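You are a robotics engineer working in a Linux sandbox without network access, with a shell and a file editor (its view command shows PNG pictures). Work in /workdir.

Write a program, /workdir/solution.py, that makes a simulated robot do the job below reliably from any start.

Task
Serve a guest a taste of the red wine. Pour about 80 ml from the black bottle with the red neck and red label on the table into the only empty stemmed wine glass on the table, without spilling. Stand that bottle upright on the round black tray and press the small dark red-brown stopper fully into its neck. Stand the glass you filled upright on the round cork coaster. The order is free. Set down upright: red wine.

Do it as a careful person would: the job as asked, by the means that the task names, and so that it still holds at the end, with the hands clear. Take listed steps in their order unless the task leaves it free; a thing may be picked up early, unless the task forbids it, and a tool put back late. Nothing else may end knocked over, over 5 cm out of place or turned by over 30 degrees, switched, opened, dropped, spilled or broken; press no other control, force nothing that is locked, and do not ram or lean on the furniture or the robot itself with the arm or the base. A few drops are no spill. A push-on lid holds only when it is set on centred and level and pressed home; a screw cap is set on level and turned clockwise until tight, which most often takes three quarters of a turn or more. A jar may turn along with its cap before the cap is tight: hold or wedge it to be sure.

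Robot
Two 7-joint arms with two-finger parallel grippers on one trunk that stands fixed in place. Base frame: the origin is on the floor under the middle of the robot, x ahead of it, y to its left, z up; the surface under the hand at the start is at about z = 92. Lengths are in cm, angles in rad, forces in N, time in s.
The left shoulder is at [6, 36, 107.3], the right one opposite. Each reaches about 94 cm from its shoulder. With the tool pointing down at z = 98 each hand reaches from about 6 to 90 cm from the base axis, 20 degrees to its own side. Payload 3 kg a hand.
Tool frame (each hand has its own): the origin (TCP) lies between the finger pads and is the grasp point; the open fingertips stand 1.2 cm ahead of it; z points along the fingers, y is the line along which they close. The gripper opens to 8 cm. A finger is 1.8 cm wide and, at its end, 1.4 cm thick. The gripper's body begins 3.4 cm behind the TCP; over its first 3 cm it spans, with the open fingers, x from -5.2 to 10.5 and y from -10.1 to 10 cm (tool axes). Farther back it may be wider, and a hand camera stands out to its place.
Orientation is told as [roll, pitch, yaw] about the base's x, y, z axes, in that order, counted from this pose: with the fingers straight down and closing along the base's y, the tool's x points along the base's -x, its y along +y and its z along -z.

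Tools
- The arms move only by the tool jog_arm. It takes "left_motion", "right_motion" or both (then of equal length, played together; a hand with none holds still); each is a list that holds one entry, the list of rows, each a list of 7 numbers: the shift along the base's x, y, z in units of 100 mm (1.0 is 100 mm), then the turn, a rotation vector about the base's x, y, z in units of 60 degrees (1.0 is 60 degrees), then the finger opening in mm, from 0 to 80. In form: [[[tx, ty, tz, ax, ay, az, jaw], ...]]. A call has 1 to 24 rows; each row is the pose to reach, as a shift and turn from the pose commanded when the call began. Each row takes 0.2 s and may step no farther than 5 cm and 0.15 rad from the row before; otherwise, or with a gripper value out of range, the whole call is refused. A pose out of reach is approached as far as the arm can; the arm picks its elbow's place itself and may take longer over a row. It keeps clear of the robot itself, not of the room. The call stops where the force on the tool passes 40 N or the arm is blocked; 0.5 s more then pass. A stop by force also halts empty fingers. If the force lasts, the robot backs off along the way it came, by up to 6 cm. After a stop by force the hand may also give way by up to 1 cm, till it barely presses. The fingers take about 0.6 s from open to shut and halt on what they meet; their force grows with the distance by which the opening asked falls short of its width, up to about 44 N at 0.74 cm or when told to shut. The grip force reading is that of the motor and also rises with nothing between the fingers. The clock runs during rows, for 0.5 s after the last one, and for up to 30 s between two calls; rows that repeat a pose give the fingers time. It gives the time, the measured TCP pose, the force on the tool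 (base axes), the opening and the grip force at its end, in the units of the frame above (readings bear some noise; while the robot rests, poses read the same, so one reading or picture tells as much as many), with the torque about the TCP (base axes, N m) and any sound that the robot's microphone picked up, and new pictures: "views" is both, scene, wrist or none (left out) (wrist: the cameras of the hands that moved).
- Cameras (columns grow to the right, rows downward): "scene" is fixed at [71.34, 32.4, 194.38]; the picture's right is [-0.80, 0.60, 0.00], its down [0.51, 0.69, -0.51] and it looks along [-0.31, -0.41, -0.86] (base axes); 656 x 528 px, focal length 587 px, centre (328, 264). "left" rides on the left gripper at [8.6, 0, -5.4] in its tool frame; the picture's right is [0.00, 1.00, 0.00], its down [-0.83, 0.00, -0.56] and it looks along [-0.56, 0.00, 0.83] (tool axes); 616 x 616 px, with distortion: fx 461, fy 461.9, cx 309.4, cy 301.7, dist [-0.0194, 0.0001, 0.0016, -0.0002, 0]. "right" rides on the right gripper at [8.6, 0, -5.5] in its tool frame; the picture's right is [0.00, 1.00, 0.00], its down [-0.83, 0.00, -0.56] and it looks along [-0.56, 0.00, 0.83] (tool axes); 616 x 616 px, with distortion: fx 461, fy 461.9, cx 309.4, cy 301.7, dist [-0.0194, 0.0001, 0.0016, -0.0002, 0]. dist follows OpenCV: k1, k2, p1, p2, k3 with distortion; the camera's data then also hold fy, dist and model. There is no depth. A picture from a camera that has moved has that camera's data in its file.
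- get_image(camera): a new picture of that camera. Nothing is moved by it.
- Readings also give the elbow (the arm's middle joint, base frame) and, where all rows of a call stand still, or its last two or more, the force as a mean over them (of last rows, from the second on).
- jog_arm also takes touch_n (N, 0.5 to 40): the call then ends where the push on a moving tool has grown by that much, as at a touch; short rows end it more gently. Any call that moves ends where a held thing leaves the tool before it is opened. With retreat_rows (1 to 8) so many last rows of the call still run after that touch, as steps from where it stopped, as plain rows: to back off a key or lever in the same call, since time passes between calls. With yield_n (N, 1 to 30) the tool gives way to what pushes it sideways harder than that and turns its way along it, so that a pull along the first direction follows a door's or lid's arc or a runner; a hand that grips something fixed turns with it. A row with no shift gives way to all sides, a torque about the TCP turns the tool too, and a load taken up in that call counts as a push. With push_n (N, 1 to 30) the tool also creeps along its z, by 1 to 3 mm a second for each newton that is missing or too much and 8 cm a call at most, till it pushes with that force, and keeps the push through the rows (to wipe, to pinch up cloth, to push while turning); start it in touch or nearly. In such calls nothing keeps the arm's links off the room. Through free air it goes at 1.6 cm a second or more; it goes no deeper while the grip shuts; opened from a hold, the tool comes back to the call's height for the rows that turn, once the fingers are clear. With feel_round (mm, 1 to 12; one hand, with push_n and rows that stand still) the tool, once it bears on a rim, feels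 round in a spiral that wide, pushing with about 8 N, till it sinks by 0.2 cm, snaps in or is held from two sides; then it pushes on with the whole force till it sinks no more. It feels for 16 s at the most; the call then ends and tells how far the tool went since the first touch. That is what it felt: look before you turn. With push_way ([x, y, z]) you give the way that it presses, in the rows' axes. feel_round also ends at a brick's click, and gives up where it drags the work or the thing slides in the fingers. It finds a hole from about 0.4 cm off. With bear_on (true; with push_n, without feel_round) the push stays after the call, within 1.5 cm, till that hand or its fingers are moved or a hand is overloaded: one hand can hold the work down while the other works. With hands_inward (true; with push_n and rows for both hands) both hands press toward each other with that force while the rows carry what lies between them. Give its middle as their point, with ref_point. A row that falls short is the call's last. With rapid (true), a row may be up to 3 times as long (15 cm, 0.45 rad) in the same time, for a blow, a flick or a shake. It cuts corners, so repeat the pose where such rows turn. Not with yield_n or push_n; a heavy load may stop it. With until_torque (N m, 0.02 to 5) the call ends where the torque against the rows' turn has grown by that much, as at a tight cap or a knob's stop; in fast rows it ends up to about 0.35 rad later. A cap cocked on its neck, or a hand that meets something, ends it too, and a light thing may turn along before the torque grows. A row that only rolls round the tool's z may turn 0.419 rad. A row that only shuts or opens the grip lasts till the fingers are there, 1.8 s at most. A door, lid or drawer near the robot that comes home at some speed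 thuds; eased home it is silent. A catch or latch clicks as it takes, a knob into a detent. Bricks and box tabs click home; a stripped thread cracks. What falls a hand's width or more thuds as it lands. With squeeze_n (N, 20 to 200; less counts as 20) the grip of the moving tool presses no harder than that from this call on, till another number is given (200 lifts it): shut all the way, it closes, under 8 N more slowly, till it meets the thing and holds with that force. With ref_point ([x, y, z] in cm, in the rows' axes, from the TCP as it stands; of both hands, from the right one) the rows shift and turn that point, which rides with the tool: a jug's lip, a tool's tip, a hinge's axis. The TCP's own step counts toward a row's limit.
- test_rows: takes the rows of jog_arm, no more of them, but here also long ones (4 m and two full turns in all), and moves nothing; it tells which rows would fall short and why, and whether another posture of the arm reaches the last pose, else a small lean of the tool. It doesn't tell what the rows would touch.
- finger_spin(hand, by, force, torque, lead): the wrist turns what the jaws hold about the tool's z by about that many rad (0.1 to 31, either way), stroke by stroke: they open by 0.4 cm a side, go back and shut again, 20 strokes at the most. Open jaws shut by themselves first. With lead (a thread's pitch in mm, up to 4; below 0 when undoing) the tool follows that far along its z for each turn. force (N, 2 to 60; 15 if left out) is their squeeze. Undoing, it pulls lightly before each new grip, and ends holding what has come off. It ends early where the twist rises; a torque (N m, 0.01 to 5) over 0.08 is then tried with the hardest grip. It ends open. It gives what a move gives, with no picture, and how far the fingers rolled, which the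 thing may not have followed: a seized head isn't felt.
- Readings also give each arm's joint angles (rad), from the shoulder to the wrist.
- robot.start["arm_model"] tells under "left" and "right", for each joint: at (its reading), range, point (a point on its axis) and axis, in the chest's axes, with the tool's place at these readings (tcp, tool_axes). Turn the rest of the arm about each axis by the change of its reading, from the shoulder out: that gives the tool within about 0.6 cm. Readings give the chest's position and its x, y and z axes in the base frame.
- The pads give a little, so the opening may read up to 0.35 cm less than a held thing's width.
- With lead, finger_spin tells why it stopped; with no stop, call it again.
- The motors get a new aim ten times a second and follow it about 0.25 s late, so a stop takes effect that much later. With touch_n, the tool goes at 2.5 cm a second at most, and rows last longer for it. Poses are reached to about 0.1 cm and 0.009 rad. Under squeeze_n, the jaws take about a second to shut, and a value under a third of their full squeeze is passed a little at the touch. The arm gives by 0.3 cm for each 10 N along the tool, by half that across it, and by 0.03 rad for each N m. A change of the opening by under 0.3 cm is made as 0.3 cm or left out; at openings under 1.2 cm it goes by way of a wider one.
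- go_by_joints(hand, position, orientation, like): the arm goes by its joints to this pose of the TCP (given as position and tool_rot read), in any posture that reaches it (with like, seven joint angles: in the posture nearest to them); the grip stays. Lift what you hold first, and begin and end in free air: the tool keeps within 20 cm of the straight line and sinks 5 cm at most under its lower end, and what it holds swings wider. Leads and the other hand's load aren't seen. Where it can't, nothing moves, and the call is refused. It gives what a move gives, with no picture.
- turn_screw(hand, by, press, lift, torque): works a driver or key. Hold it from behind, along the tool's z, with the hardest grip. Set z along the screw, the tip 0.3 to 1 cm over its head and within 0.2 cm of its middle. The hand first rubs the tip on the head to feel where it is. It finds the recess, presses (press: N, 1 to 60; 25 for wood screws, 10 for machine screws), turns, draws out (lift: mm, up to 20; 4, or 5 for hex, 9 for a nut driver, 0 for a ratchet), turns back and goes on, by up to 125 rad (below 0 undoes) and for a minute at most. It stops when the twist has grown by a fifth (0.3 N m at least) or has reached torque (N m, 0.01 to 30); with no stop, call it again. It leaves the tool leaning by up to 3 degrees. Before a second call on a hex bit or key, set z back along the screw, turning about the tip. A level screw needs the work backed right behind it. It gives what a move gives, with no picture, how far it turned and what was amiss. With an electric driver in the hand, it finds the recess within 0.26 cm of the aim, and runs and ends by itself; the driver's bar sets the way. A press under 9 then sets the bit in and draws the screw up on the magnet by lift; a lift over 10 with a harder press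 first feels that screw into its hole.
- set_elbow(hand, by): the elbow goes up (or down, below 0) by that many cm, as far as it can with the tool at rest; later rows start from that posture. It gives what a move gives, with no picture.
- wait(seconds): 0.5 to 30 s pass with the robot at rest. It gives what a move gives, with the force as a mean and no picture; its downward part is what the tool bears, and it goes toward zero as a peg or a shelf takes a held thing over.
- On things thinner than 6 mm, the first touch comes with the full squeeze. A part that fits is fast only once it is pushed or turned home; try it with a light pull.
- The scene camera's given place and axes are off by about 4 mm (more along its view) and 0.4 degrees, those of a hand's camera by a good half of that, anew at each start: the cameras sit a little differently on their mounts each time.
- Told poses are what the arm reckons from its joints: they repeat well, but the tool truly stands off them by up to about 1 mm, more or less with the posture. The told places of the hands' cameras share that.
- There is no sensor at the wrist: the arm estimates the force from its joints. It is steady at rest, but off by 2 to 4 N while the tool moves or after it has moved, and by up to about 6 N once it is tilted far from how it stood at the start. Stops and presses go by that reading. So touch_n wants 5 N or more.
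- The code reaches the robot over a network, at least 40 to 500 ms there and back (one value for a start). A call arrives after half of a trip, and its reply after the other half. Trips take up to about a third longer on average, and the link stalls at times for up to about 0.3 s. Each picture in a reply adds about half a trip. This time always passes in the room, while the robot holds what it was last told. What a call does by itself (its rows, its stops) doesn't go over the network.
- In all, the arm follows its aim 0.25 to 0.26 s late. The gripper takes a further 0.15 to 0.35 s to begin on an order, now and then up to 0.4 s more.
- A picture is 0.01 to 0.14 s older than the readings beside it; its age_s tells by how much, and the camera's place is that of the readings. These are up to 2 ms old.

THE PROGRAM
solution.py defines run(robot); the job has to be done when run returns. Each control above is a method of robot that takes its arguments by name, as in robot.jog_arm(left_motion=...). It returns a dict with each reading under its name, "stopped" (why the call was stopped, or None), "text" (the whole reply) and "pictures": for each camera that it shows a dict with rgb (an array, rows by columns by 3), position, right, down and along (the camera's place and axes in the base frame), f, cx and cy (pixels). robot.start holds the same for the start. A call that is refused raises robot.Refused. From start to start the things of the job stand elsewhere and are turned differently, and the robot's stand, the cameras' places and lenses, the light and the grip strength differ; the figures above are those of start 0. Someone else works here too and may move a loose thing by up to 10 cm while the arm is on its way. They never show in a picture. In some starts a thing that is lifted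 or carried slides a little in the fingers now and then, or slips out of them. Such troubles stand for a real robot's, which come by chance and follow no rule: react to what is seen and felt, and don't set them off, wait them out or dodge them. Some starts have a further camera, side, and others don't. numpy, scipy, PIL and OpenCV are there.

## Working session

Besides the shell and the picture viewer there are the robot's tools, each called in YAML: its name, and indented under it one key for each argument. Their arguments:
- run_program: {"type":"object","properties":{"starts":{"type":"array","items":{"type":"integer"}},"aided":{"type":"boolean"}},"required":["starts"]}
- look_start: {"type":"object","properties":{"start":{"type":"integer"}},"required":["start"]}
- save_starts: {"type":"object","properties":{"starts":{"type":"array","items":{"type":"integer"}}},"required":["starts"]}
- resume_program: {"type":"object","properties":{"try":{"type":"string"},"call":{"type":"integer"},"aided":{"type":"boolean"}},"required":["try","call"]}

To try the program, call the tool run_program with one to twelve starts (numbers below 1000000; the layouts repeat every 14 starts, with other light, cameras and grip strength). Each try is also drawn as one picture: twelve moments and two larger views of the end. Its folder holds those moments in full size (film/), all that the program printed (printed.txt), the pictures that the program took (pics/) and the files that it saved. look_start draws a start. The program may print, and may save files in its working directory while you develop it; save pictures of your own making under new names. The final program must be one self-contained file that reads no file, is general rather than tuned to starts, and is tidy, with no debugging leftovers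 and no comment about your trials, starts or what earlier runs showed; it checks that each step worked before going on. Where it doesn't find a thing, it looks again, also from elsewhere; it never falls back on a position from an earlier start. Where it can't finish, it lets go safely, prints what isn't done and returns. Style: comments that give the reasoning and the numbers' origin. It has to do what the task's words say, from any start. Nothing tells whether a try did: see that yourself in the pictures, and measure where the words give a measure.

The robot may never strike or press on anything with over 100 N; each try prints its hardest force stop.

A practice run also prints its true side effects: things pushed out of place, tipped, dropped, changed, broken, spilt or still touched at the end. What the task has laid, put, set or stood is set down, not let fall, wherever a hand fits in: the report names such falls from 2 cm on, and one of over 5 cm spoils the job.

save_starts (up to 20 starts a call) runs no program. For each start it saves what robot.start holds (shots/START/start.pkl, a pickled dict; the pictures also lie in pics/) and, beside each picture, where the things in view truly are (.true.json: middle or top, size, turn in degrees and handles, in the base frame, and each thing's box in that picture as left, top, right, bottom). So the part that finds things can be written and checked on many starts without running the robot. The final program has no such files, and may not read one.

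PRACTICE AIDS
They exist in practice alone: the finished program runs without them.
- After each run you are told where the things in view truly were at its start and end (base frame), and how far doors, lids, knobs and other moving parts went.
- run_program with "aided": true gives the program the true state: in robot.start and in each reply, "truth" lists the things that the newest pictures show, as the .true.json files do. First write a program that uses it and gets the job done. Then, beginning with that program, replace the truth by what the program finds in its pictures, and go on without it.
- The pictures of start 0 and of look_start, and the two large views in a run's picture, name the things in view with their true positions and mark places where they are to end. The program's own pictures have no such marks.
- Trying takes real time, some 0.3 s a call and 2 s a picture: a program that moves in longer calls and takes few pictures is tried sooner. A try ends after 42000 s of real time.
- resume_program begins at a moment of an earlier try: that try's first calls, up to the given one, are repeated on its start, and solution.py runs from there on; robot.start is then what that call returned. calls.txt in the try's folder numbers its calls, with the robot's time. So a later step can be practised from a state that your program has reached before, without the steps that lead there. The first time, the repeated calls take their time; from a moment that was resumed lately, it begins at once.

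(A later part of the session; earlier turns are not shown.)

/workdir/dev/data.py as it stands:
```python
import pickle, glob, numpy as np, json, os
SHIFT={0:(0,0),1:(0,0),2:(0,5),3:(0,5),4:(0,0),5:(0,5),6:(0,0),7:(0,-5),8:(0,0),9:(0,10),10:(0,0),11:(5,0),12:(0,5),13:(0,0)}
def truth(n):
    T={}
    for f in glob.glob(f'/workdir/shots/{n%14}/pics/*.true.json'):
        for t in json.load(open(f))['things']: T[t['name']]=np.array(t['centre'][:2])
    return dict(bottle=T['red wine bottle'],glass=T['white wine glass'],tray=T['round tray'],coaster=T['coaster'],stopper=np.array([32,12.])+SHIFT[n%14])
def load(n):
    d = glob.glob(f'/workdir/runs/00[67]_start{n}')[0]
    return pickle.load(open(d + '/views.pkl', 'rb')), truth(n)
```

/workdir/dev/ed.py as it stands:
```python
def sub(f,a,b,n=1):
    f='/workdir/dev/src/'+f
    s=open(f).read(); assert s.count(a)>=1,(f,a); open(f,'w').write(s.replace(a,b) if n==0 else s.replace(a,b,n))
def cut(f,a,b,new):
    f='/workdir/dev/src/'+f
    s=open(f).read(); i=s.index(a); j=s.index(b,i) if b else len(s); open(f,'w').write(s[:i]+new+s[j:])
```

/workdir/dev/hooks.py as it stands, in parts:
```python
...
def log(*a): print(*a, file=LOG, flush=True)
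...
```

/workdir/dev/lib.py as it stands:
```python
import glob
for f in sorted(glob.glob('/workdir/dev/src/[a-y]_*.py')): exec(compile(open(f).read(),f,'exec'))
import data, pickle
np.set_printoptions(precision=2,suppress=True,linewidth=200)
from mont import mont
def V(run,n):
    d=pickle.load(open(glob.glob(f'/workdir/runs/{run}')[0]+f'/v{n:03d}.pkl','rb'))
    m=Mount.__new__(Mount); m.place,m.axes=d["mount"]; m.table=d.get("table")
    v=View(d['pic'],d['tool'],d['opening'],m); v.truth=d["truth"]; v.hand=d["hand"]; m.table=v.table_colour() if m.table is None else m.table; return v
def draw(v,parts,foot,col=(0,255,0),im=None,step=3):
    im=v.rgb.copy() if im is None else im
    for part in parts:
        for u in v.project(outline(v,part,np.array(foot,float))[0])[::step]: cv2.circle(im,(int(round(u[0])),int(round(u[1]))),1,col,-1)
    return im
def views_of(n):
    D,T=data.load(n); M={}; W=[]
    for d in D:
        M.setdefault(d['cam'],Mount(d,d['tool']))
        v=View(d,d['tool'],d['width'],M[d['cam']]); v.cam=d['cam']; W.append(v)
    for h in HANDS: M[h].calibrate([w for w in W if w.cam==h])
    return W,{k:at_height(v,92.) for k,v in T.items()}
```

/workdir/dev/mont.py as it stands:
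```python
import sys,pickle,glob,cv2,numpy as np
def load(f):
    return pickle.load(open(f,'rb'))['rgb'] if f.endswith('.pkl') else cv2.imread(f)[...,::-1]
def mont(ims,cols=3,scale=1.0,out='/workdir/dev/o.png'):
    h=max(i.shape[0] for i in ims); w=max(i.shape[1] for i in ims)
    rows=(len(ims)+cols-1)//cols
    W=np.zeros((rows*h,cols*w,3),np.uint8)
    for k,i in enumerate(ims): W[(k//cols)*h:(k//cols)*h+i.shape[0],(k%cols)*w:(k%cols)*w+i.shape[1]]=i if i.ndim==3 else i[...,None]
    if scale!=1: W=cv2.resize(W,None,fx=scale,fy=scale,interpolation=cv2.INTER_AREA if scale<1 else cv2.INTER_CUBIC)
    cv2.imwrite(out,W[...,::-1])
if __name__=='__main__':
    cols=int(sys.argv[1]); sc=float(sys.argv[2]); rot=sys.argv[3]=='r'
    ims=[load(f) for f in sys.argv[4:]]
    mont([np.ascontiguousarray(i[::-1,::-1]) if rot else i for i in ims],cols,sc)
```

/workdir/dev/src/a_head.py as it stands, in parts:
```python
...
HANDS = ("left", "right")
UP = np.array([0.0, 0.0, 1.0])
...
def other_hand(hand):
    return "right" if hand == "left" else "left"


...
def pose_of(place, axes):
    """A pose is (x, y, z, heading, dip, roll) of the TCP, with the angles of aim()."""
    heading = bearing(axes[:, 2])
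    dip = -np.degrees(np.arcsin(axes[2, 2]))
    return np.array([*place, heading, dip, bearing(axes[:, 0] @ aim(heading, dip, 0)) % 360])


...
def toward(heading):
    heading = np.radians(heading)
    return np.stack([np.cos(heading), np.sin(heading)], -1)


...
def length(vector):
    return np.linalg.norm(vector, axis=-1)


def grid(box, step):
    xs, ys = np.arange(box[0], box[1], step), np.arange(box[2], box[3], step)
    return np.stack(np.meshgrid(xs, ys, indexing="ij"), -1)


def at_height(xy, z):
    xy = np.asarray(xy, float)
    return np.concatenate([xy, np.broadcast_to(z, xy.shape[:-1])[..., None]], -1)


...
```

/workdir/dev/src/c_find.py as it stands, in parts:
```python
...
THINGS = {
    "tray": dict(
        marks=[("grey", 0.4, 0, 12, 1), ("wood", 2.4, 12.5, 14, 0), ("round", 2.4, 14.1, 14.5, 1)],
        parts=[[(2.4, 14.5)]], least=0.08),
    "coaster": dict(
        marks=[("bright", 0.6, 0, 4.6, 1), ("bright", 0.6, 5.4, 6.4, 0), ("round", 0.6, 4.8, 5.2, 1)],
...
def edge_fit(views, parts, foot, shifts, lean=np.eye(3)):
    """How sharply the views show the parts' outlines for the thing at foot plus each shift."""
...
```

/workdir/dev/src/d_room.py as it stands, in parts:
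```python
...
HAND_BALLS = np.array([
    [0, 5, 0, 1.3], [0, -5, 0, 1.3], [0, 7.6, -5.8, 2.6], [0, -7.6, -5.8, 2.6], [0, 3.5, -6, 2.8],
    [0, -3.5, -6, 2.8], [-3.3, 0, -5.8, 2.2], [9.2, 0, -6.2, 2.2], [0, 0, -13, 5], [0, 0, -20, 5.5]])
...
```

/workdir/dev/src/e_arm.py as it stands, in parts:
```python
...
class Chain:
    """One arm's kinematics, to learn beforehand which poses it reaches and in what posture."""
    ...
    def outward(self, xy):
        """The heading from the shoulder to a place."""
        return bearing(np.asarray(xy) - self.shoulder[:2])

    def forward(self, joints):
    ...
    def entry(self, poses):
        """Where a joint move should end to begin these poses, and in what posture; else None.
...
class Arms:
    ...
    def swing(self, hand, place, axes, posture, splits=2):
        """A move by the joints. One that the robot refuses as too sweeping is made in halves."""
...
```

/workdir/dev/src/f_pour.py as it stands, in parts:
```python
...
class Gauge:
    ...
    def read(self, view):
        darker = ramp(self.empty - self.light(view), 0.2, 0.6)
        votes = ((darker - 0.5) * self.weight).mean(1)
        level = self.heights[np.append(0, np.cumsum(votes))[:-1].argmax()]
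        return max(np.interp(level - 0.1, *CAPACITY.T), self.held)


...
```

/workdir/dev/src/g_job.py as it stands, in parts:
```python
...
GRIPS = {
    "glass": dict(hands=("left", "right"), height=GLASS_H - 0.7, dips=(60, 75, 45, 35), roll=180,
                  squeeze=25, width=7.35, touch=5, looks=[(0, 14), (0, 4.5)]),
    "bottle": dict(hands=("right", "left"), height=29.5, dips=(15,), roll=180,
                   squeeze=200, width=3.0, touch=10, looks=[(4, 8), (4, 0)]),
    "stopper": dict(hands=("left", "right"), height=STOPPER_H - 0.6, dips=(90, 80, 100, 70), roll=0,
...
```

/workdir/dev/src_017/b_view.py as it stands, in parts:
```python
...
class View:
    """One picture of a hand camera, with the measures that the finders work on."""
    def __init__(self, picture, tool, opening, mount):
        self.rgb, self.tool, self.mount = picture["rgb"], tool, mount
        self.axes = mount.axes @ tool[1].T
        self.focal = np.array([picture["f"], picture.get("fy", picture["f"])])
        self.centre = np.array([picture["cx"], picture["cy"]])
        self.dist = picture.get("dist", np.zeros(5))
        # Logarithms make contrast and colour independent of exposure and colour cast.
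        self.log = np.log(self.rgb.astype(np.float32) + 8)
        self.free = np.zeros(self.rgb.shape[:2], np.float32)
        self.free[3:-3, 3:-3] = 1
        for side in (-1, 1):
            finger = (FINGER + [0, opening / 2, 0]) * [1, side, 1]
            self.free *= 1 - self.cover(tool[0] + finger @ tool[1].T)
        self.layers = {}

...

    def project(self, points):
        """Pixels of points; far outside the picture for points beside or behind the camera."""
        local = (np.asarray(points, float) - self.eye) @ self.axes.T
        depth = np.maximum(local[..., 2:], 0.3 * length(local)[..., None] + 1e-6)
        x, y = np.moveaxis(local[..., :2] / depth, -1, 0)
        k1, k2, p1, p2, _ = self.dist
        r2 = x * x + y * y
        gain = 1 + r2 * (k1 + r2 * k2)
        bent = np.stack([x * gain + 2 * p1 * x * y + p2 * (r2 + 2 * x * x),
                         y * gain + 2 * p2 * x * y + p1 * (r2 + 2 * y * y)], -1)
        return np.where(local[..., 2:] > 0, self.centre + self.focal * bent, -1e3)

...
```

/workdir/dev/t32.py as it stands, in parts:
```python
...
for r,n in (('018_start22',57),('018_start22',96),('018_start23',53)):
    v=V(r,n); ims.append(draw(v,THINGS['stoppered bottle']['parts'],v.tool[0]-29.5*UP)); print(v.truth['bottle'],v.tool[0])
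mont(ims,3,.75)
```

View /workdir/dev/o.png

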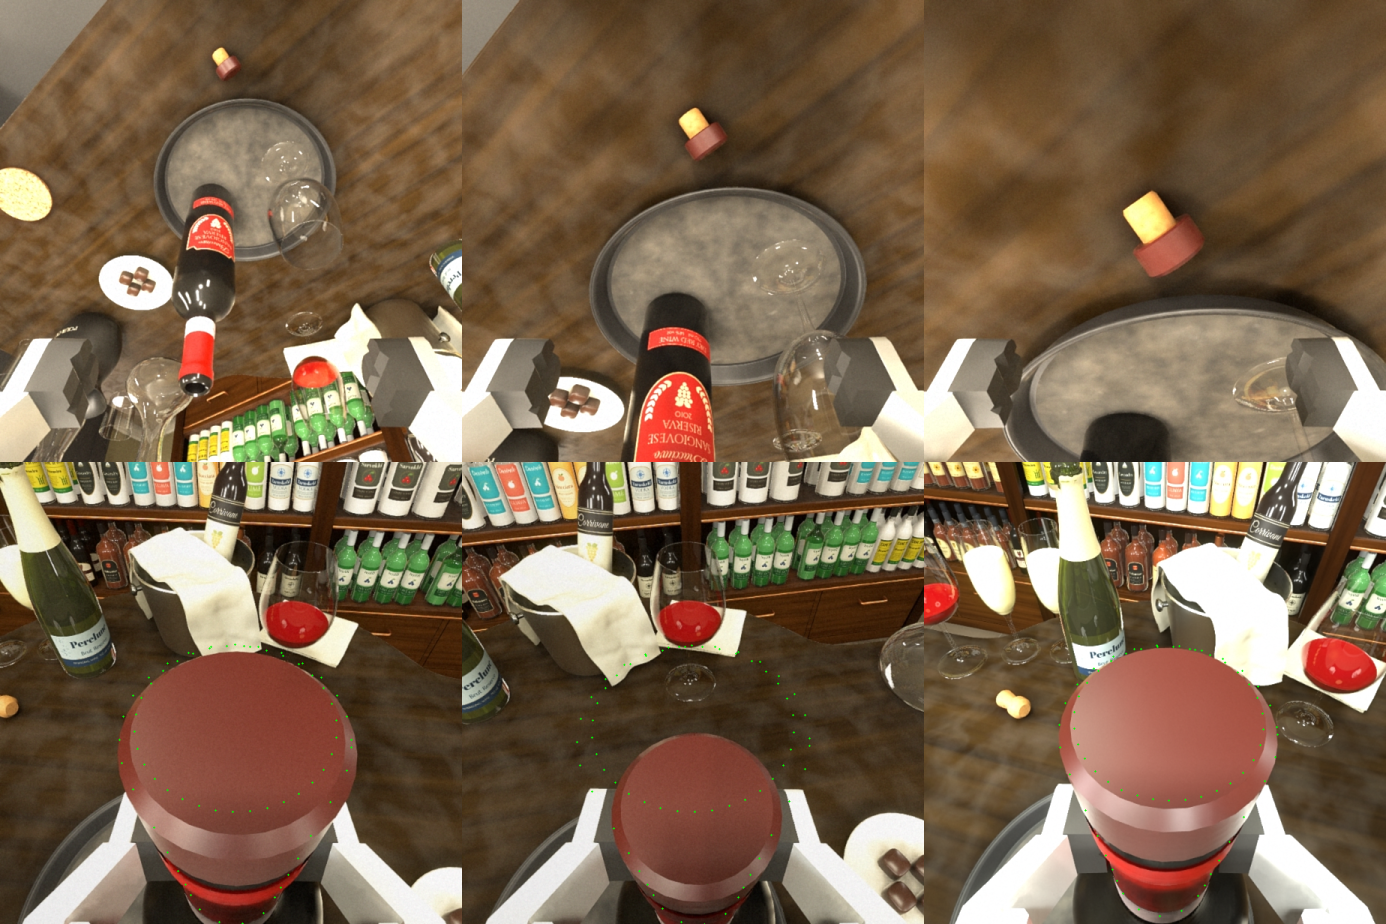

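```bash
cd /workdir/dev; cat > t33.py <<'E'
from lib import *
import re
s=pickle.load(open('../shots/0/start.pkl','rb'))
C={h:Chain(s,h) for h in HANDS}
for h in HANDS: print(C[h].forward(np.array(s[h+'_joint angles']))[2], s[h+'_elbow'], s[h+'_position'])
def balls(c,q):
    tcp,tool,points,_=c.forward(q)
    return np.vstack([tcp+HAND_BALLS[:,:3]@tool.T,np.linspace(points[3],points[5],6),points[6]]),np.append(HAND_BALLS[:,3],[6.5]*7)
res=[]
for d in sorted(glob.glob('../runs/018*')):
    q={h:np.array(s[h+'_joint angles']) for h in HANDS}; step=''
    for l in open(d+'/log.txt'):
        if l.startswith('STEP'): step=l.split()[1]
        m=re.match(r'\s*([\d.]+) (\w+) (\w) (ok )?.*? q\[([^\]]*)\]',l)
        if not m or 'REFUSED' in l: continue
        h='left' if m.group(3)=='l' else 'right'; new=np.array(m.group(5).split(),float)
        b,r=balls(C[other_hand(h)],q[other_hand(h)]); g=99
        for j in np.linspace(q[h],new,8):
            a,ra=balls(C[h],j); g=min(g,(length(a[:,None]-b)-ra[:,None]-r).min())
        if g<8: res.append((g,d[-7:],step,m.group(1),m.group(2),h))
        q[h]=new
for r in sorted(res)[:40]: print('%.1f'%r[0],*r[1:])
E
python3 t33.py; grep -c "swing[01]" ../runs/018*/log.txt
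```

```text
[[  6.02  36.01 107.3 ]
 [  6.02  36.01 107.3 ]
 [ -1.16  39.33 137.9 ]
 [  5.43  34.8  139.93]
 [ 32.53  15.55 160.85]
 [ 32.53  15.55 160.85]
 [ 39.75  10.55 150.13]] [5.4, 34.81, 139.9] [39.74, 10.53, 140.16]
[[  6.   -35.99 107.3 ]
 [  6.   -35.99 107.3 ]
 [ -1.14 -37.31 138.06]
 [  6.38 -34.46 139.92]
 [ 36.25 -22.48 162.43]
 [ 36.25 -22.48 162.43]
 [ 44.47 -19.31 151.73]] [6.41, -34.5, 139.9] [44.47, -19.29, 141.72]
-2.1 start15 deliver 347.5 jog_ right
-2.1 start15 deliver 352.0 swing2 right
-1.9 start23 deliver 334.6 swing0 left
-1.8 start20 deliver 327.3 swing2 right
-1.8 start20 deliver 323.5 swing0 left
-1.8 start23 deliver 335.6 swing0 left
-1.8 start23 deliver 332.8 jog_ right
-1.3 start23 let_go 338.9 jog_ left
-1.3 start23 survey 343.1 swing2 right
-0.2 start21 deliver 601.6 jog_ right
-0.2 start21 deliver 605.3 swing2 right
0.5 start23 deliver 335.6 swing1 left
0.5 start23 let_go 337.9 jog_ right
0.6 start16 deliver 355.5 jog_ right
0.6 start16 deliver 361.1 swing2 right
0.6 start17 deliver 345.3 jog_ right
0.6 start17 deliver 349.3 swing2 right
0.6 start19 deliver 400.0 jog_ right
0.6 start19 deliver 403.5 swing2 left
1.0 start20 deliver 321.7 jog_ right
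1.4 start21 deliver 576.7 jog_ right
1.8 start21 deliver 573.6 swing2 right
2.0 start16 deliver 323.4 swing2 right
2.0 start16 deliver 327.1 jog_ right
2.0 start17 deliver 318.3 swing2 right
2.0 start17 deliver 321.4 jog_ right
2.7 start16 serve 128.8 jog_ right
2.7 start16 serve 131.7 swing2 right
3.1 start25 serve 146.8 swing2 right
3.1 start25 serve 149.6 jog_ right
3.2 start25 serve 143.8 jog_ right
3.3 start15 serve 127.6 swing2 right
3.3 start15 serve 130.2 jog_ right
3.6 start23 deliver 303.5 swing2 right
3.6 start23 deliver 307.5 jog_ right
3.6 start25 deliver 609.6 jog_ right
3.6 start25 deliver 614.2 swing2 right
3.6 start14 serve 354.3 swing2 left
3.6 start14 stopper 362.2 swing2 right
3.7 _start4 deliver 416.5 jog_ right
../runs/018_start14/log.txt:0
../runs/018_start15/log.txt:0
../runs/018_start16/log.txt:2
../runs/018_start17/log.txt:4
../runs/018_start19/log.txt:4
../runs/018_start20/log.txt:3
../runs/018_start21/log.txt:0
../runs/018_start22/log.txt:0
../runs/018_start23/log.txt:7
../runs/018_start25/log.txt:0
../runs/018_start26/log.txt:0
../runs/018_start4/log.txt:0
```

```bash
cd /workdir/dev; cat > t33.py <<'E'
from lib import *
import re
s=pickle.load(open('../shots/0/start.pkl','rb'))
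C={h:Chain(s,h) for h in HANDS}
def balls(c,q):
    tcp,tool,points,_=c.forward(q)
    return np.vstack([tcp+HAND_BALLS[:,:3]@tool.T,np.linspace(points[3],points[5],6),points[6]]),np.append(HAND_BALLS[:,3],[6.5]*7)
for d in sorted(glob.glob('../runs/018*')):
    Q=[]; L=open(d+'/log.txt').read()
    tray=np.array(re.search(r'tray \[([^\]]*)\]',L).group(1).split(),float)[:2]
    for l in L.split('\n'):
        m=re.match(r'\s*([\d.]+) (\w+) r (ok )?\[([^\]]*)\] q\[([^\]]*)\]',l)
        if m:
            q=np.array(m.group(5).split(),float)
            if abs(C['right'].forward(q)[1][2,2])<.4: Q.append(q)
    B=[balls(C['right'],q) for q in Q]; o=d[-7:]
    for off,dist,up in ((-25,17,0),(-40,20,4),(-50,17,0),(-50,20,4),(-60,20,4),(-75,17,0),(-75,20,4)):
        hd=C['left'].outward(tray)+off
        e=C['left'].entry([np.array([*(tray-dist*toward(hd)),138+up,hd,90,0])])
        if e is None: o+='  none'; continue
        a,ra=balls(C['left'],e[1])
        o+=' %5.1f'%min((length(a[:,None]-b)-ra[:,None]-r).min() for b,r in B)
    print(o)
E
python3 t33.py
```

```text
start14   4.8  12.5  11.0  14.9  16.2   8.9  16.1
start15  -0.1   7.5   5.9   9.9  12.4   9.2  12.4
start16   1.8   8.8   6.5  10.6  12.7  10.9  12.7
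start17   1.9   8.8   6.6  10.7  12.8  11.0  12.7
start19   1.8   8.8   6.6  10.7  12.8  10.9  12.7
start20  -0.1   7.6   6.1  10.0  12.5   9.3  12.6
start21   1.5   8.8   7.0  10.9  none  none  none
start22   5.0  12.2   9.6  13.6  14.9  12.8  none
start23  -1.1   6.0   4.3   8.4  10.9   7.7   8.9
start25   2.8   9.7   7.5  11.5  12.9  11.0  none
start26   5.0  11.5   8.9  12.9  14.3  12.2  15.1
_start4   2.9   9.5   7.0  11.2  13.0  11.2  13.4
```

```bash
cd /workdir/dev; cat > e1.py <<'E'
from ed import *
sub('a_head.py','dip = -np.degrees(np.arcsin(axes[2, 2]))','dip = np.degrees(np.arctan2(-axes[2, 2], length(axes[:2, 2])))')
sub('b_view.py','''self.rgb, self.tool, self.mount = picture["rgb"], tool, mount''','''self.rgb, self.tool, self.opening, self.mount = picture["rgb"], tool, opening, mount''')
sub('b_view.py','''    def project(self, points):''','''    def shrunk(self, factor):
        """The same view with fewer pixels, in which a search catches edges from farther off."""
        rgb = cv2.resize(self.rgb, None, fx=1 / factor, fy=1 / factor, interpolation=cv2.INTER_AREA)
        (f, fy), (cx, cy) = self.focal / factor, (self.centre + 0.5) / factor - 0.5
        return View(dict(rgb=rgb, f=f, fy=fy, cx=cx, cy=cy, dist=self.dist), self.tool, self.opening, self.mount)

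    def project(self, points):''')
E
python3 e1.py; cat > t34.py <<'E'
from lib import *
import re
E={}
for d in sorted(glob.glob('../runs/01[78]*')):
    L=open(d+'/log.txt').read()
    for n in re.findall(r'v(\d+) sag',L):
        v=V(d.split('/')[-1],int(n)); dip=pose_of(*v.tool)[4]
        name='bottle' if abs(dip-15)<3 else 'glass' if v.opening>6 else 'stopper'
        if name=='stopper': continue
        kind=name
        if name=='bottle' and 'proud' in L[:L.index(f'v{n} sag')]: kind='stoppered bottle'
        true=v.tool[0][2]-GRIPS[name]['height']-v.truth[name][2]
        sags = np.arange(-2, 5.1, 0.07); row=[true]
        for f,a in ((1,.15),(2,.3),(4,.3),(6,.3)):
            w=v.shrunk(f)
            aside = at_height(grid((-a, a+.01, -a, a+.01), 0.15).reshape(-1, 1, 2), 0.0)
            fit = edge_fit([w], THINGS[kind]['parts'], v.tool[0] - GRIPS[name]['height'] * UP,(aside - sags[:, None] * UP).reshape(-1, 3)).reshape(-1,len(sags)).max(0)
            b=sags[fit.argmax()]; row+=[b-true,fit[np.abs(sags-true)>.7].max()/fit[np.abs(sags-true)<=.7].max()]
        E.setdefault(kind,[]).append(row)
for k,r in E.items():
    r=np.array(r); print(k,len(r),'maxerr',np.abs(r[:,1::2]).max(0),'worst ratio',r[:,2::2].max(0),'mean ratio',r[:,2::2].mean(0)); print(r[(np.abs(r[:,0])>.5)|(r[:,6]>.85)&(k!='glass')])
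E
python3 t34.py
```

```text
bottle 49 maxerr [0.45 0.34 0.43 0.91] worst ratio [0.96 0.8  0.98 1.03] mean ratio [0.6  0.71 0.87 0.98]
[[ 0.23  0.01  0.63 -0.27  0.78 -0.2   0.88  0.15  0.97]
 [ 0.34 -0.24  0.66 -0.24  0.73 -0.31  0.92  0.88  1.01]
 [ 0.05 -0.23  0.6  -0.23  0.75 -0.09  0.95  0.33  0.99]
 [-0.09  0.12  0.55 -0.16  0.72 -0.23  0.94  0.89  1.01]
 [ 0.14 -0.11  0.77 -0.11  0.8  -0.11  0.95  0.87  1.01]
 [ 0.09 -0.06  0.59 -0.06  0.67 -0.06  0.85  0.01  0.99]
 [ 0.07 -0.04  0.71 -0.04  0.75 -0.04  0.88  0.03  0.98]
 [ 0.09 -0.06  0.63 -0.06  0.73  0.01  0.9   0.78  1.01]
 [ 0.06  0.04  0.77 -0.1   0.77 -0.1   0.86  0.04  0.98]
 [ 0.03  0.07  0.64 -0.28  0.74  0.35  0.88  0.91  1.  ]
 [ 0.03  0.    0.65  0.    0.76  0.    0.85  0.    0.99]
 [ 0.01  0.02  0.57  0.02  0.73  0.16  0.93  0.79  1.03]
 [-0.03 -0.01  0.7  -0.01  0.76  0.06  0.87  0.2   0.98]
 [-0.07 -0.04  0.61 -0.04  0.72  0.03  0.86  0.8   1.  ]
 [-0.04  0.    0.55 -0.07  0.7   0.    0.89  0.21  0.89]
 [ 0.07  0.1   0.55  0.1   0.63  0.1   0.88  0.73  1.01]
 [ 0.05 -0.09  0.52 -0.09  0.69 -0.02  0.93  0.82  1.01]
 [ 0.02 -0.06  0.48 -0.06  0.7   0.01  0.91  0.78  1.01]
 [ 4.75 -0.45  0.96 -0.17  0.77 -0.17  0.92 -0.03  0.94]
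 [ 0.08 -0.05  0.49 -0.05  0.66  0.02  0.86  0.3   0.96]
 [ 0.11 -0.22  0.53 -0.22  0.7  -0.29  0.88  0.9   1.01]
 [-0.04 -0.14  0.54 -0.14  0.74  0.21  0.88  0.28  0.96]
 [-0.05  0.08  0.57 -0.2   0.69  0.43  0.88  0.43  0.99]
 [-0.03  0.06  0.62  0.06  0.75  0.06  0.91  0.69  1.  ]
 [ 0.11 -0.08  0.58 -0.08  0.75 -0.15  0.86  0.34  0.98]
 [ 0.03 -0.07  0.6   0.    0.69  0.    0.87  0.    0.98]
 [-0.03 -0.01  0.67 -0.08  0.69 -0.08  0.88  0.9   1.01]
 [ 0.08  0.02  0.6   0.02  0.7   0.09  0.86  0.23  1.  ]
 [ 0.08  0.02  0.63  0.02  0.74  0.02  0.93  0.86  1.02]
 [ 0.52 -0.28  0.53 -0.21  0.71  0.14  0.84  0.42  0.99]
 [-0.03 -0.01  0.61 -0.01  0.76  0.06  0.98  0.9   1.02]
 [ 0.03 -0.14  0.53 -0.14  0.77  0.07  0.95  0.7   1.  ]
 [ 0.09 -0.06  0.68 -0.06  0.74 -0.06  0.88  0.64  0.99]
 [ 0.01 -0.05  0.65 -0.05  0.77  0.3   0.91  0.79  1.01]
 [ 0.17 -0.28  0.68 -0.28  0.76  0.    0.91  0.28  0.99]
 [ 0.14 -0.04  0.69 -0.25  0.79  0.03  0.95  0.8   1.  ]
 [ 0.31  0.    0.59  0.07  0.75  0.14  0.94  0.63  0.99]]
glass 96 maxerr [0.96 2.08 5.06 4.78] worst ratio [1.06 1.03 1.06 1.05] mean ratio [0.85 0.92 0.95 0.96]
[[ 1.97 -0.33  0.86 -2.08  1.01 -1.73  1.06 -0.82  1.02]]
stoppered bottle 27 maxerr [4.11 0.28 0.22 0.22] worst ratio [1.18 0.84 0.76 0.78] mean ratio [0.9  0.74 0.65 0.67]
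[[ 2.42  0.34  0.88 -0.15  0.69 -0.22  0.76 -0.22  0.78]]
```

```bash
cd /workdir/dev && wc -l src/*.py && cat build.sh && cat src/a_head.py src/b_view.py
```

```text
  110 src/a_head.py
  151 src/b_view.py
  134 src/c_find.py
   91 src/d_room.py
  244 src/e_arm.py
  191 src/f_pour.py
  487 src/g_job.py
 1408 total
#!/bin/bash
cd /workdir/dev
if [ -z "$1" ]; then cat src/*.py > ../solution.py; else cat src/*.py hooks.py "$@" > ../solution.py; fi
python3 -m py_compile ../solution.py
"""Serve a taste of red wine with the two-armed robot.

The empty glass and the bottle are first brought to the tray, where both hands reach
them and nothing stands in the way. The right hand pours while the left hand's camera
reads the level. Then the bottle is stood on the tray and stoppered, and the glass is
taken to the coaster.

Lengths are in cm, forces in N and angles in degrees unless noted. Heights of things
count from their foot. Their shapes were measured in close pictures and with the jaws.
"""
import time
import warnings

import cv2
import numpy as np
from scipy import ndimage, sparse
from scipy.sparse.csgraph import dijkstra
from scipy.spatial.transform import Rotation

HANDS = ("left", "right")
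UP = np.array([0.0, 0.0, 1.0])
TABLE_Z = 92.0                          # as told; checked against the pictures
AREA = (16.0, 104.0, -62.0, 56.0)       # x and y limits of what the arms can work on

# Outlines as (height, radius) pairs.
GLASS_FOOT = [(0.2, 3.85)]
GLASS_BOWL = [(9.5, 1.9), (10, 2.45), (11, 3.3), (12, 3.8), (13, 4.1), (14, 4.27), (15, 4.3),
              (16, 4.27), (17, 4.15), (18, 4.0), (19, 3.8), (20, 3.6), (21.2, 3.3)]
STOPPER_HEAD = [(1.7, 1.52), (3.2, 1.65), (3.4, 1.4)]
GLASS_H, BOTTLE_H, STOPPER_H, PLUG_H = 21.2, 33.3, 3.4, 1.7
BOTTLE_R, TRAY_FLOOR, COASTER_H = 3.75, 0.4, 0.6


class Trouble(Exception):
    """A step can't be finished."""


def other_hand(hand):
    return "right" if hand == "left" else "left"


# ---------------------------------------------------------------- geometry

FINGERS_DOWN = np.diag([-1.0, 1.0, -1.0])


def turn(vector):
    return cv2.Rodrigues(np.asarray(vector, float))[0]


def turn_between(start, end):
    return Rotation.from_matrix(end @ start.T).as_rotvec()


def axes_of(rpy):
    return Rotation.from_euler("xyz", rpy).as_matrix() @ FINGERS_DOWN


def rpy_of(axes):
    with warnings.catch_warnings():         # level fingers sit at the Euler angles' pole
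        warnings.simplefilter("ignore")
        return Rotation.from_matrix(axes @ FINGERS_DOWN).as_euler("xyz")


def aim(heading, dip, roll):
    """Tool axes for fingers that point along heading and dip below the level.

    At roll 0 the camera is under the hand, at +-180 on top of it.
    """
    heading, dip, roll = np.radians([heading, dip, roll])
    return turn([0, 0, heading]) @ turn([0, dip - np.pi / 2, 0]) @ FINGERS_DOWN @ turn([0, 0, roll])


def pose_of(place, axes):
    """A pose is (x, y, z, heading, dip, roll) of the TCP, with the angles of aim()."""
    heading = bearing(axes[:, 2])
    dip = np.degrees(np.arctan2(-axes[2, 2], length(axes[:2, 2])))
    return np.array([*place, heading, dip, bearing(axes[:, 0] @ aim(heading, dip, 0)) % 360])


def pose_at(place, like):
    return np.append(place, like[3:])


def toward(heading):
    heading = np.radians(heading)
    return np.stack([np.cos(heading), np.sin(heading)], -1)


def bearing(vector):
    return np.degrees(np.arctan2(vector[..., 1], vector[..., 0]))


def length(vector):
    return np.linalg.norm(vector, axis=-1)


def grid(box, step):
    xs, ys = np.arange(box[0], box[1], step), np.arange(box[2], box[3], step)
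    return np.stack(np.meshgrid(xs, ys, indexing="ij"), -1)


def at_height(xy, z):
    xy = np.asarray(xy, float)
    return np.concatenate([xy, np.broadcast_to(z, xy.shape[:-1])[..., None]], -1)


def circle(centre, radius, count=72):
    return centre + at_height(radius * toward(np.arange(count) * 360.0 / count), 0.0)


# ---------------------------------------------------------------- pictures

def blur(image, sigma):
    return cv2.GaussianBlur(image, (0, 0), sigma)


def sample(image, pixels):
    """Interpolated values of an image at an array of (column, row) places; 0 outside it."""
    flat = np.nan_to_num(pixels).reshape(-1, 2).astype(np.float32)
    padded = np.resize(flat, (-(-len(flat) // 1000), 1000, 2))      # remap wants short rows
    values = cv2.remap(image, padded, None, cv2.INTER_LINEAR)
    return values.reshape(-1, *image.shape[2:])[:len(flat)].reshape(pixels.shape[:-1] + image.shape[2:])


def ramp(value, low, high):
    return np.clip((value - low) / (high - low), 0, 1)


# The corner where a dark pad meets its white finger: its place in the tool frame with
# open jaws, its mean pixel over many camera mountings, and its two edges in pixels.
PAD_CORNER = np.array([0.99, 4.91, -0.6])
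PAD_PIXELS = np.array([[40.8, 495.0], [576.7, 494.8]])
PAD_EDGES = np.array([[29.5, -56.0], [28.5, 49.0]])
# What a finger hides, as points in the tool frame counted from its pad's face.
FINGER = np.array([[x, y, z] for x in (-1.3, 1.3) for y, z in ((-0.3, 1.6), (1.6, 1.6), (-0.3, -1.2), (4.5, -3.4), (1.2, -3.4))])


class Mount:
    """Where a hand's camera sits in the tool frame, and the colour that it gives the table."""

    def __init__(self, picture, tool):
        self.axes = np.array([picture["right"], picture["down"], picture["along"]]) @ tool[1]
        self.place = (np.array(picture["position"]) - tool[0]) @ tool[1]
        self.table = None

    def calibrate(self, views):
        """Correct the place from where the open fingers show in these views.

        The told place is off by some 2 mm, too much for the 3 mm of play round the glass.
        The fingers are so near that their shift in the picture is due to the place alone.
        """
        self.table = np.median([view.table_colour() for view in views], 0)
        pixels = []
        for side in (0, 1):
            places = PAD_PIXELS[side] + grid((-45, 45.1, -45, 45.1), 0.5).reshape(-1, 2)
            pixels.append(places[sum(view.pad_corner_fit(places, side) for view in views).argmax()])
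        rays = (np.array(pixels) - views[0].centre) / views[0].focal
        rays /= 1 + views[0].dist[0] * (rays ** 2).sum(1, keepdims=True)
        depth = 2 * PAD_CORNER[1] / (rays[1, 0] - rays[0, 0])
        place = PAD_CORNER * [1, 0, 1] - depth * np.append(rays.mean(0), 1) @ self.axes
        if abs(pixels[0][1] - pixels[1][1]) < 10 and length(place - self.place) < 1.1:
            self.place = place


class View:
    """One picture of a hand camera, with the measures that the finders work on."""

    def __init__(self, picture, tool, opening, mount):
        self.rgb, self.tool, self.opening, self.mount = picture["rgb"], tool, opening, mount
        self.axes = mount.axes @ tool[1].T
        self.focal = np.array([picture["f"], picture.get("fy", picture["f"])])
        self.centre = np.array([picture["cx"], picture["cy"]])
        self.dist = picture.get("dist", np.zeros(5))
        # Logarithms make contrast and colour independent of exposure and colour cast.
        self.log = np.log(self.rgb.astype(np.float32) + 8)
        self.free = np.zeros(self.rgb.shape[:2], np.float32)
        self.free[3:-3, 3:-3] = 1
        for side in (-1, 1):
            finger = (FINGER + [0, opening / 2, 0]) * [1, side, 1]
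            self.free *= 1 - self.cover(tool[0] + finger @ tool[1].T)
        self.layers = {}

    @property
    def eye(self):
        return self.tool[0] + self.tool[1] @ self.mount.place

    def shrunk(self, factor):
        """The same view with fewer pixels, in which a search catches edges from farther off."""
        rgb = cv2.resize(self.rgb, None, fx=1 / factor, fy=1 / factor, interpolation=cv2.INTER_AREA)
        (f, fy), (cx, cy) = self.focal / factor, (self.centre + 0.5) / factor - 0.5
        return View(dict(rgb=rgb, f=f, fy=fy, cx=cx, cy=cy, dist=self.dist), self.tool, self.opening, self.mount)

    def project(self, points):
        """Pixels of points; far outside the picture for points beside or behind the camera."""
        local = (np.asarray(points, float) - self.eye) @ self.axes.T
        depth = np.maximum(local[..., 2:], 0.3 * length(local)[..., None] + 1e-6)
        x, y = np.moveaxis(local[..., :2] / depth, -1, 0)
        k1, k2, p1, p2, _ = self.dist
        r2 = x * x + y * y
        gain = 1 + r2 * (k1 + r2 * k2)
        bent = np.stack([x * gain + 2 * p1 * x * y + p2 * (r2 + 2 * x * x),
                         y * gain + 2 * p2 * x * y + p1 * (r2 + 2 * y * y)], -1)
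        return np.where(local[..., 2:] > 0, self.centre + self.focal * bent, -1e3)

    def cover(self, points):
        """A mask of what the hull of these points covers."""
        hull = cv2.convexHull(self.project(points).astype(np.float32))
        return cv2.fillConvexPoly(np.zeros_like(self.free), hull.astype(np.int32), 1)

    def layer(self, name):
        if not self.layers:
            self.make_layers()
        return self.layers[name]

    def colour(self):
        """Lightness, redness and yellowness of each pixel."""
        red, green, blue = np.moveaxis(blur(self.log, 1.2), -1, 0)
        return np.stack([(red + green + blue) / 3, red - green, green - blue], -1)

    def table_colour(self):
        """The commonest brown on the near part of the table, sought from that wood in average light."""
        pixels = self.project(at_height(grid((24, 84, -40, 40), 0.5), TABLE_Z))
        seen = sample(self.colour(), pixels)[sample(self.free, pixels) > 0.99]
        table = np.array([4.45, 0.2, 0.31])
        for reach in ((0.9, 0.14, 0.2), (0.5, 0.09, 0.14), (0.5, 0.09, 0.14)):
            alike = (np.abs(seen - table) < reach).all(1)
            if alike.sum() > 100:
                table = np.median(seen[alike], 0)
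        return table

    def make_layers(self):
        """Colours are told against the table's own, which cancels the camera's cast."""
        light, reddish, yellowish = np.moveaxis(self.colour() - self.mount.table.astype(np.float32), -1, 0)
        # The grain and shadows of the wood stay within these limits.
        wood = ((light > -0.8) & (light < 0.55) & (reddish > -0.1) & (yellowish > -0.17)
                & (yellowish < 0.3) & (np.abs(reddish - 0.4 * yellowish) < 0.09))
        sharp = blur(self.log, 0.8)
        self.layers = {
            "wood": wood.astype(np.float32),
            "grey": ramp(-reddish, 0.04, 0.11) * ramp(-light, -1.0, -0.8),
            "dark": ramp(-light, 0.3, 0.7),
            "bright": ramp(light, 0.4, 0.75),
            "red": ramp(reddish, 0.3, 0.6),
            "maroon": ramp(reddish - 0.6 * yellowish, 0.04, 0.14),
            "light": sharp.mean(2),
            "slope": np.dstack([cv2.Sobel(sharp, -1, 1, 0), cv2.Sobel(sharp, -1, 0, 1)]) / 8,
        }

    def pad_corner_fit(self, places, side):
        """How well each place shows both dark-to-light edges of a pad's corner."""
        mirror = np.array([1 - 2 * side, 1])
        light, fit = blur(self.log.mean(2), 0.8), 1.0
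        for edge in PAD_EDGES:
            outward = np.array([-abs(edge[1]), edge[0] * np.sign(edge[1])]) / length(edge) * mirror
            line = places[:, None] + np.linspace(0.15, 0.9, 12)[:, None] * edge * mirror
            inside = sample(np.ones_like(light), line + 1.2 * outward) > 0.99
            step = (sample(light, line + 1.2 * outward) - sample(light, line - 1.2 * outward)) * inside
            fit = fit * np.sqrt(np.maximum(step.sum(1) / np.maximum(inside.sum(1), 6), 0))
        return fit
```

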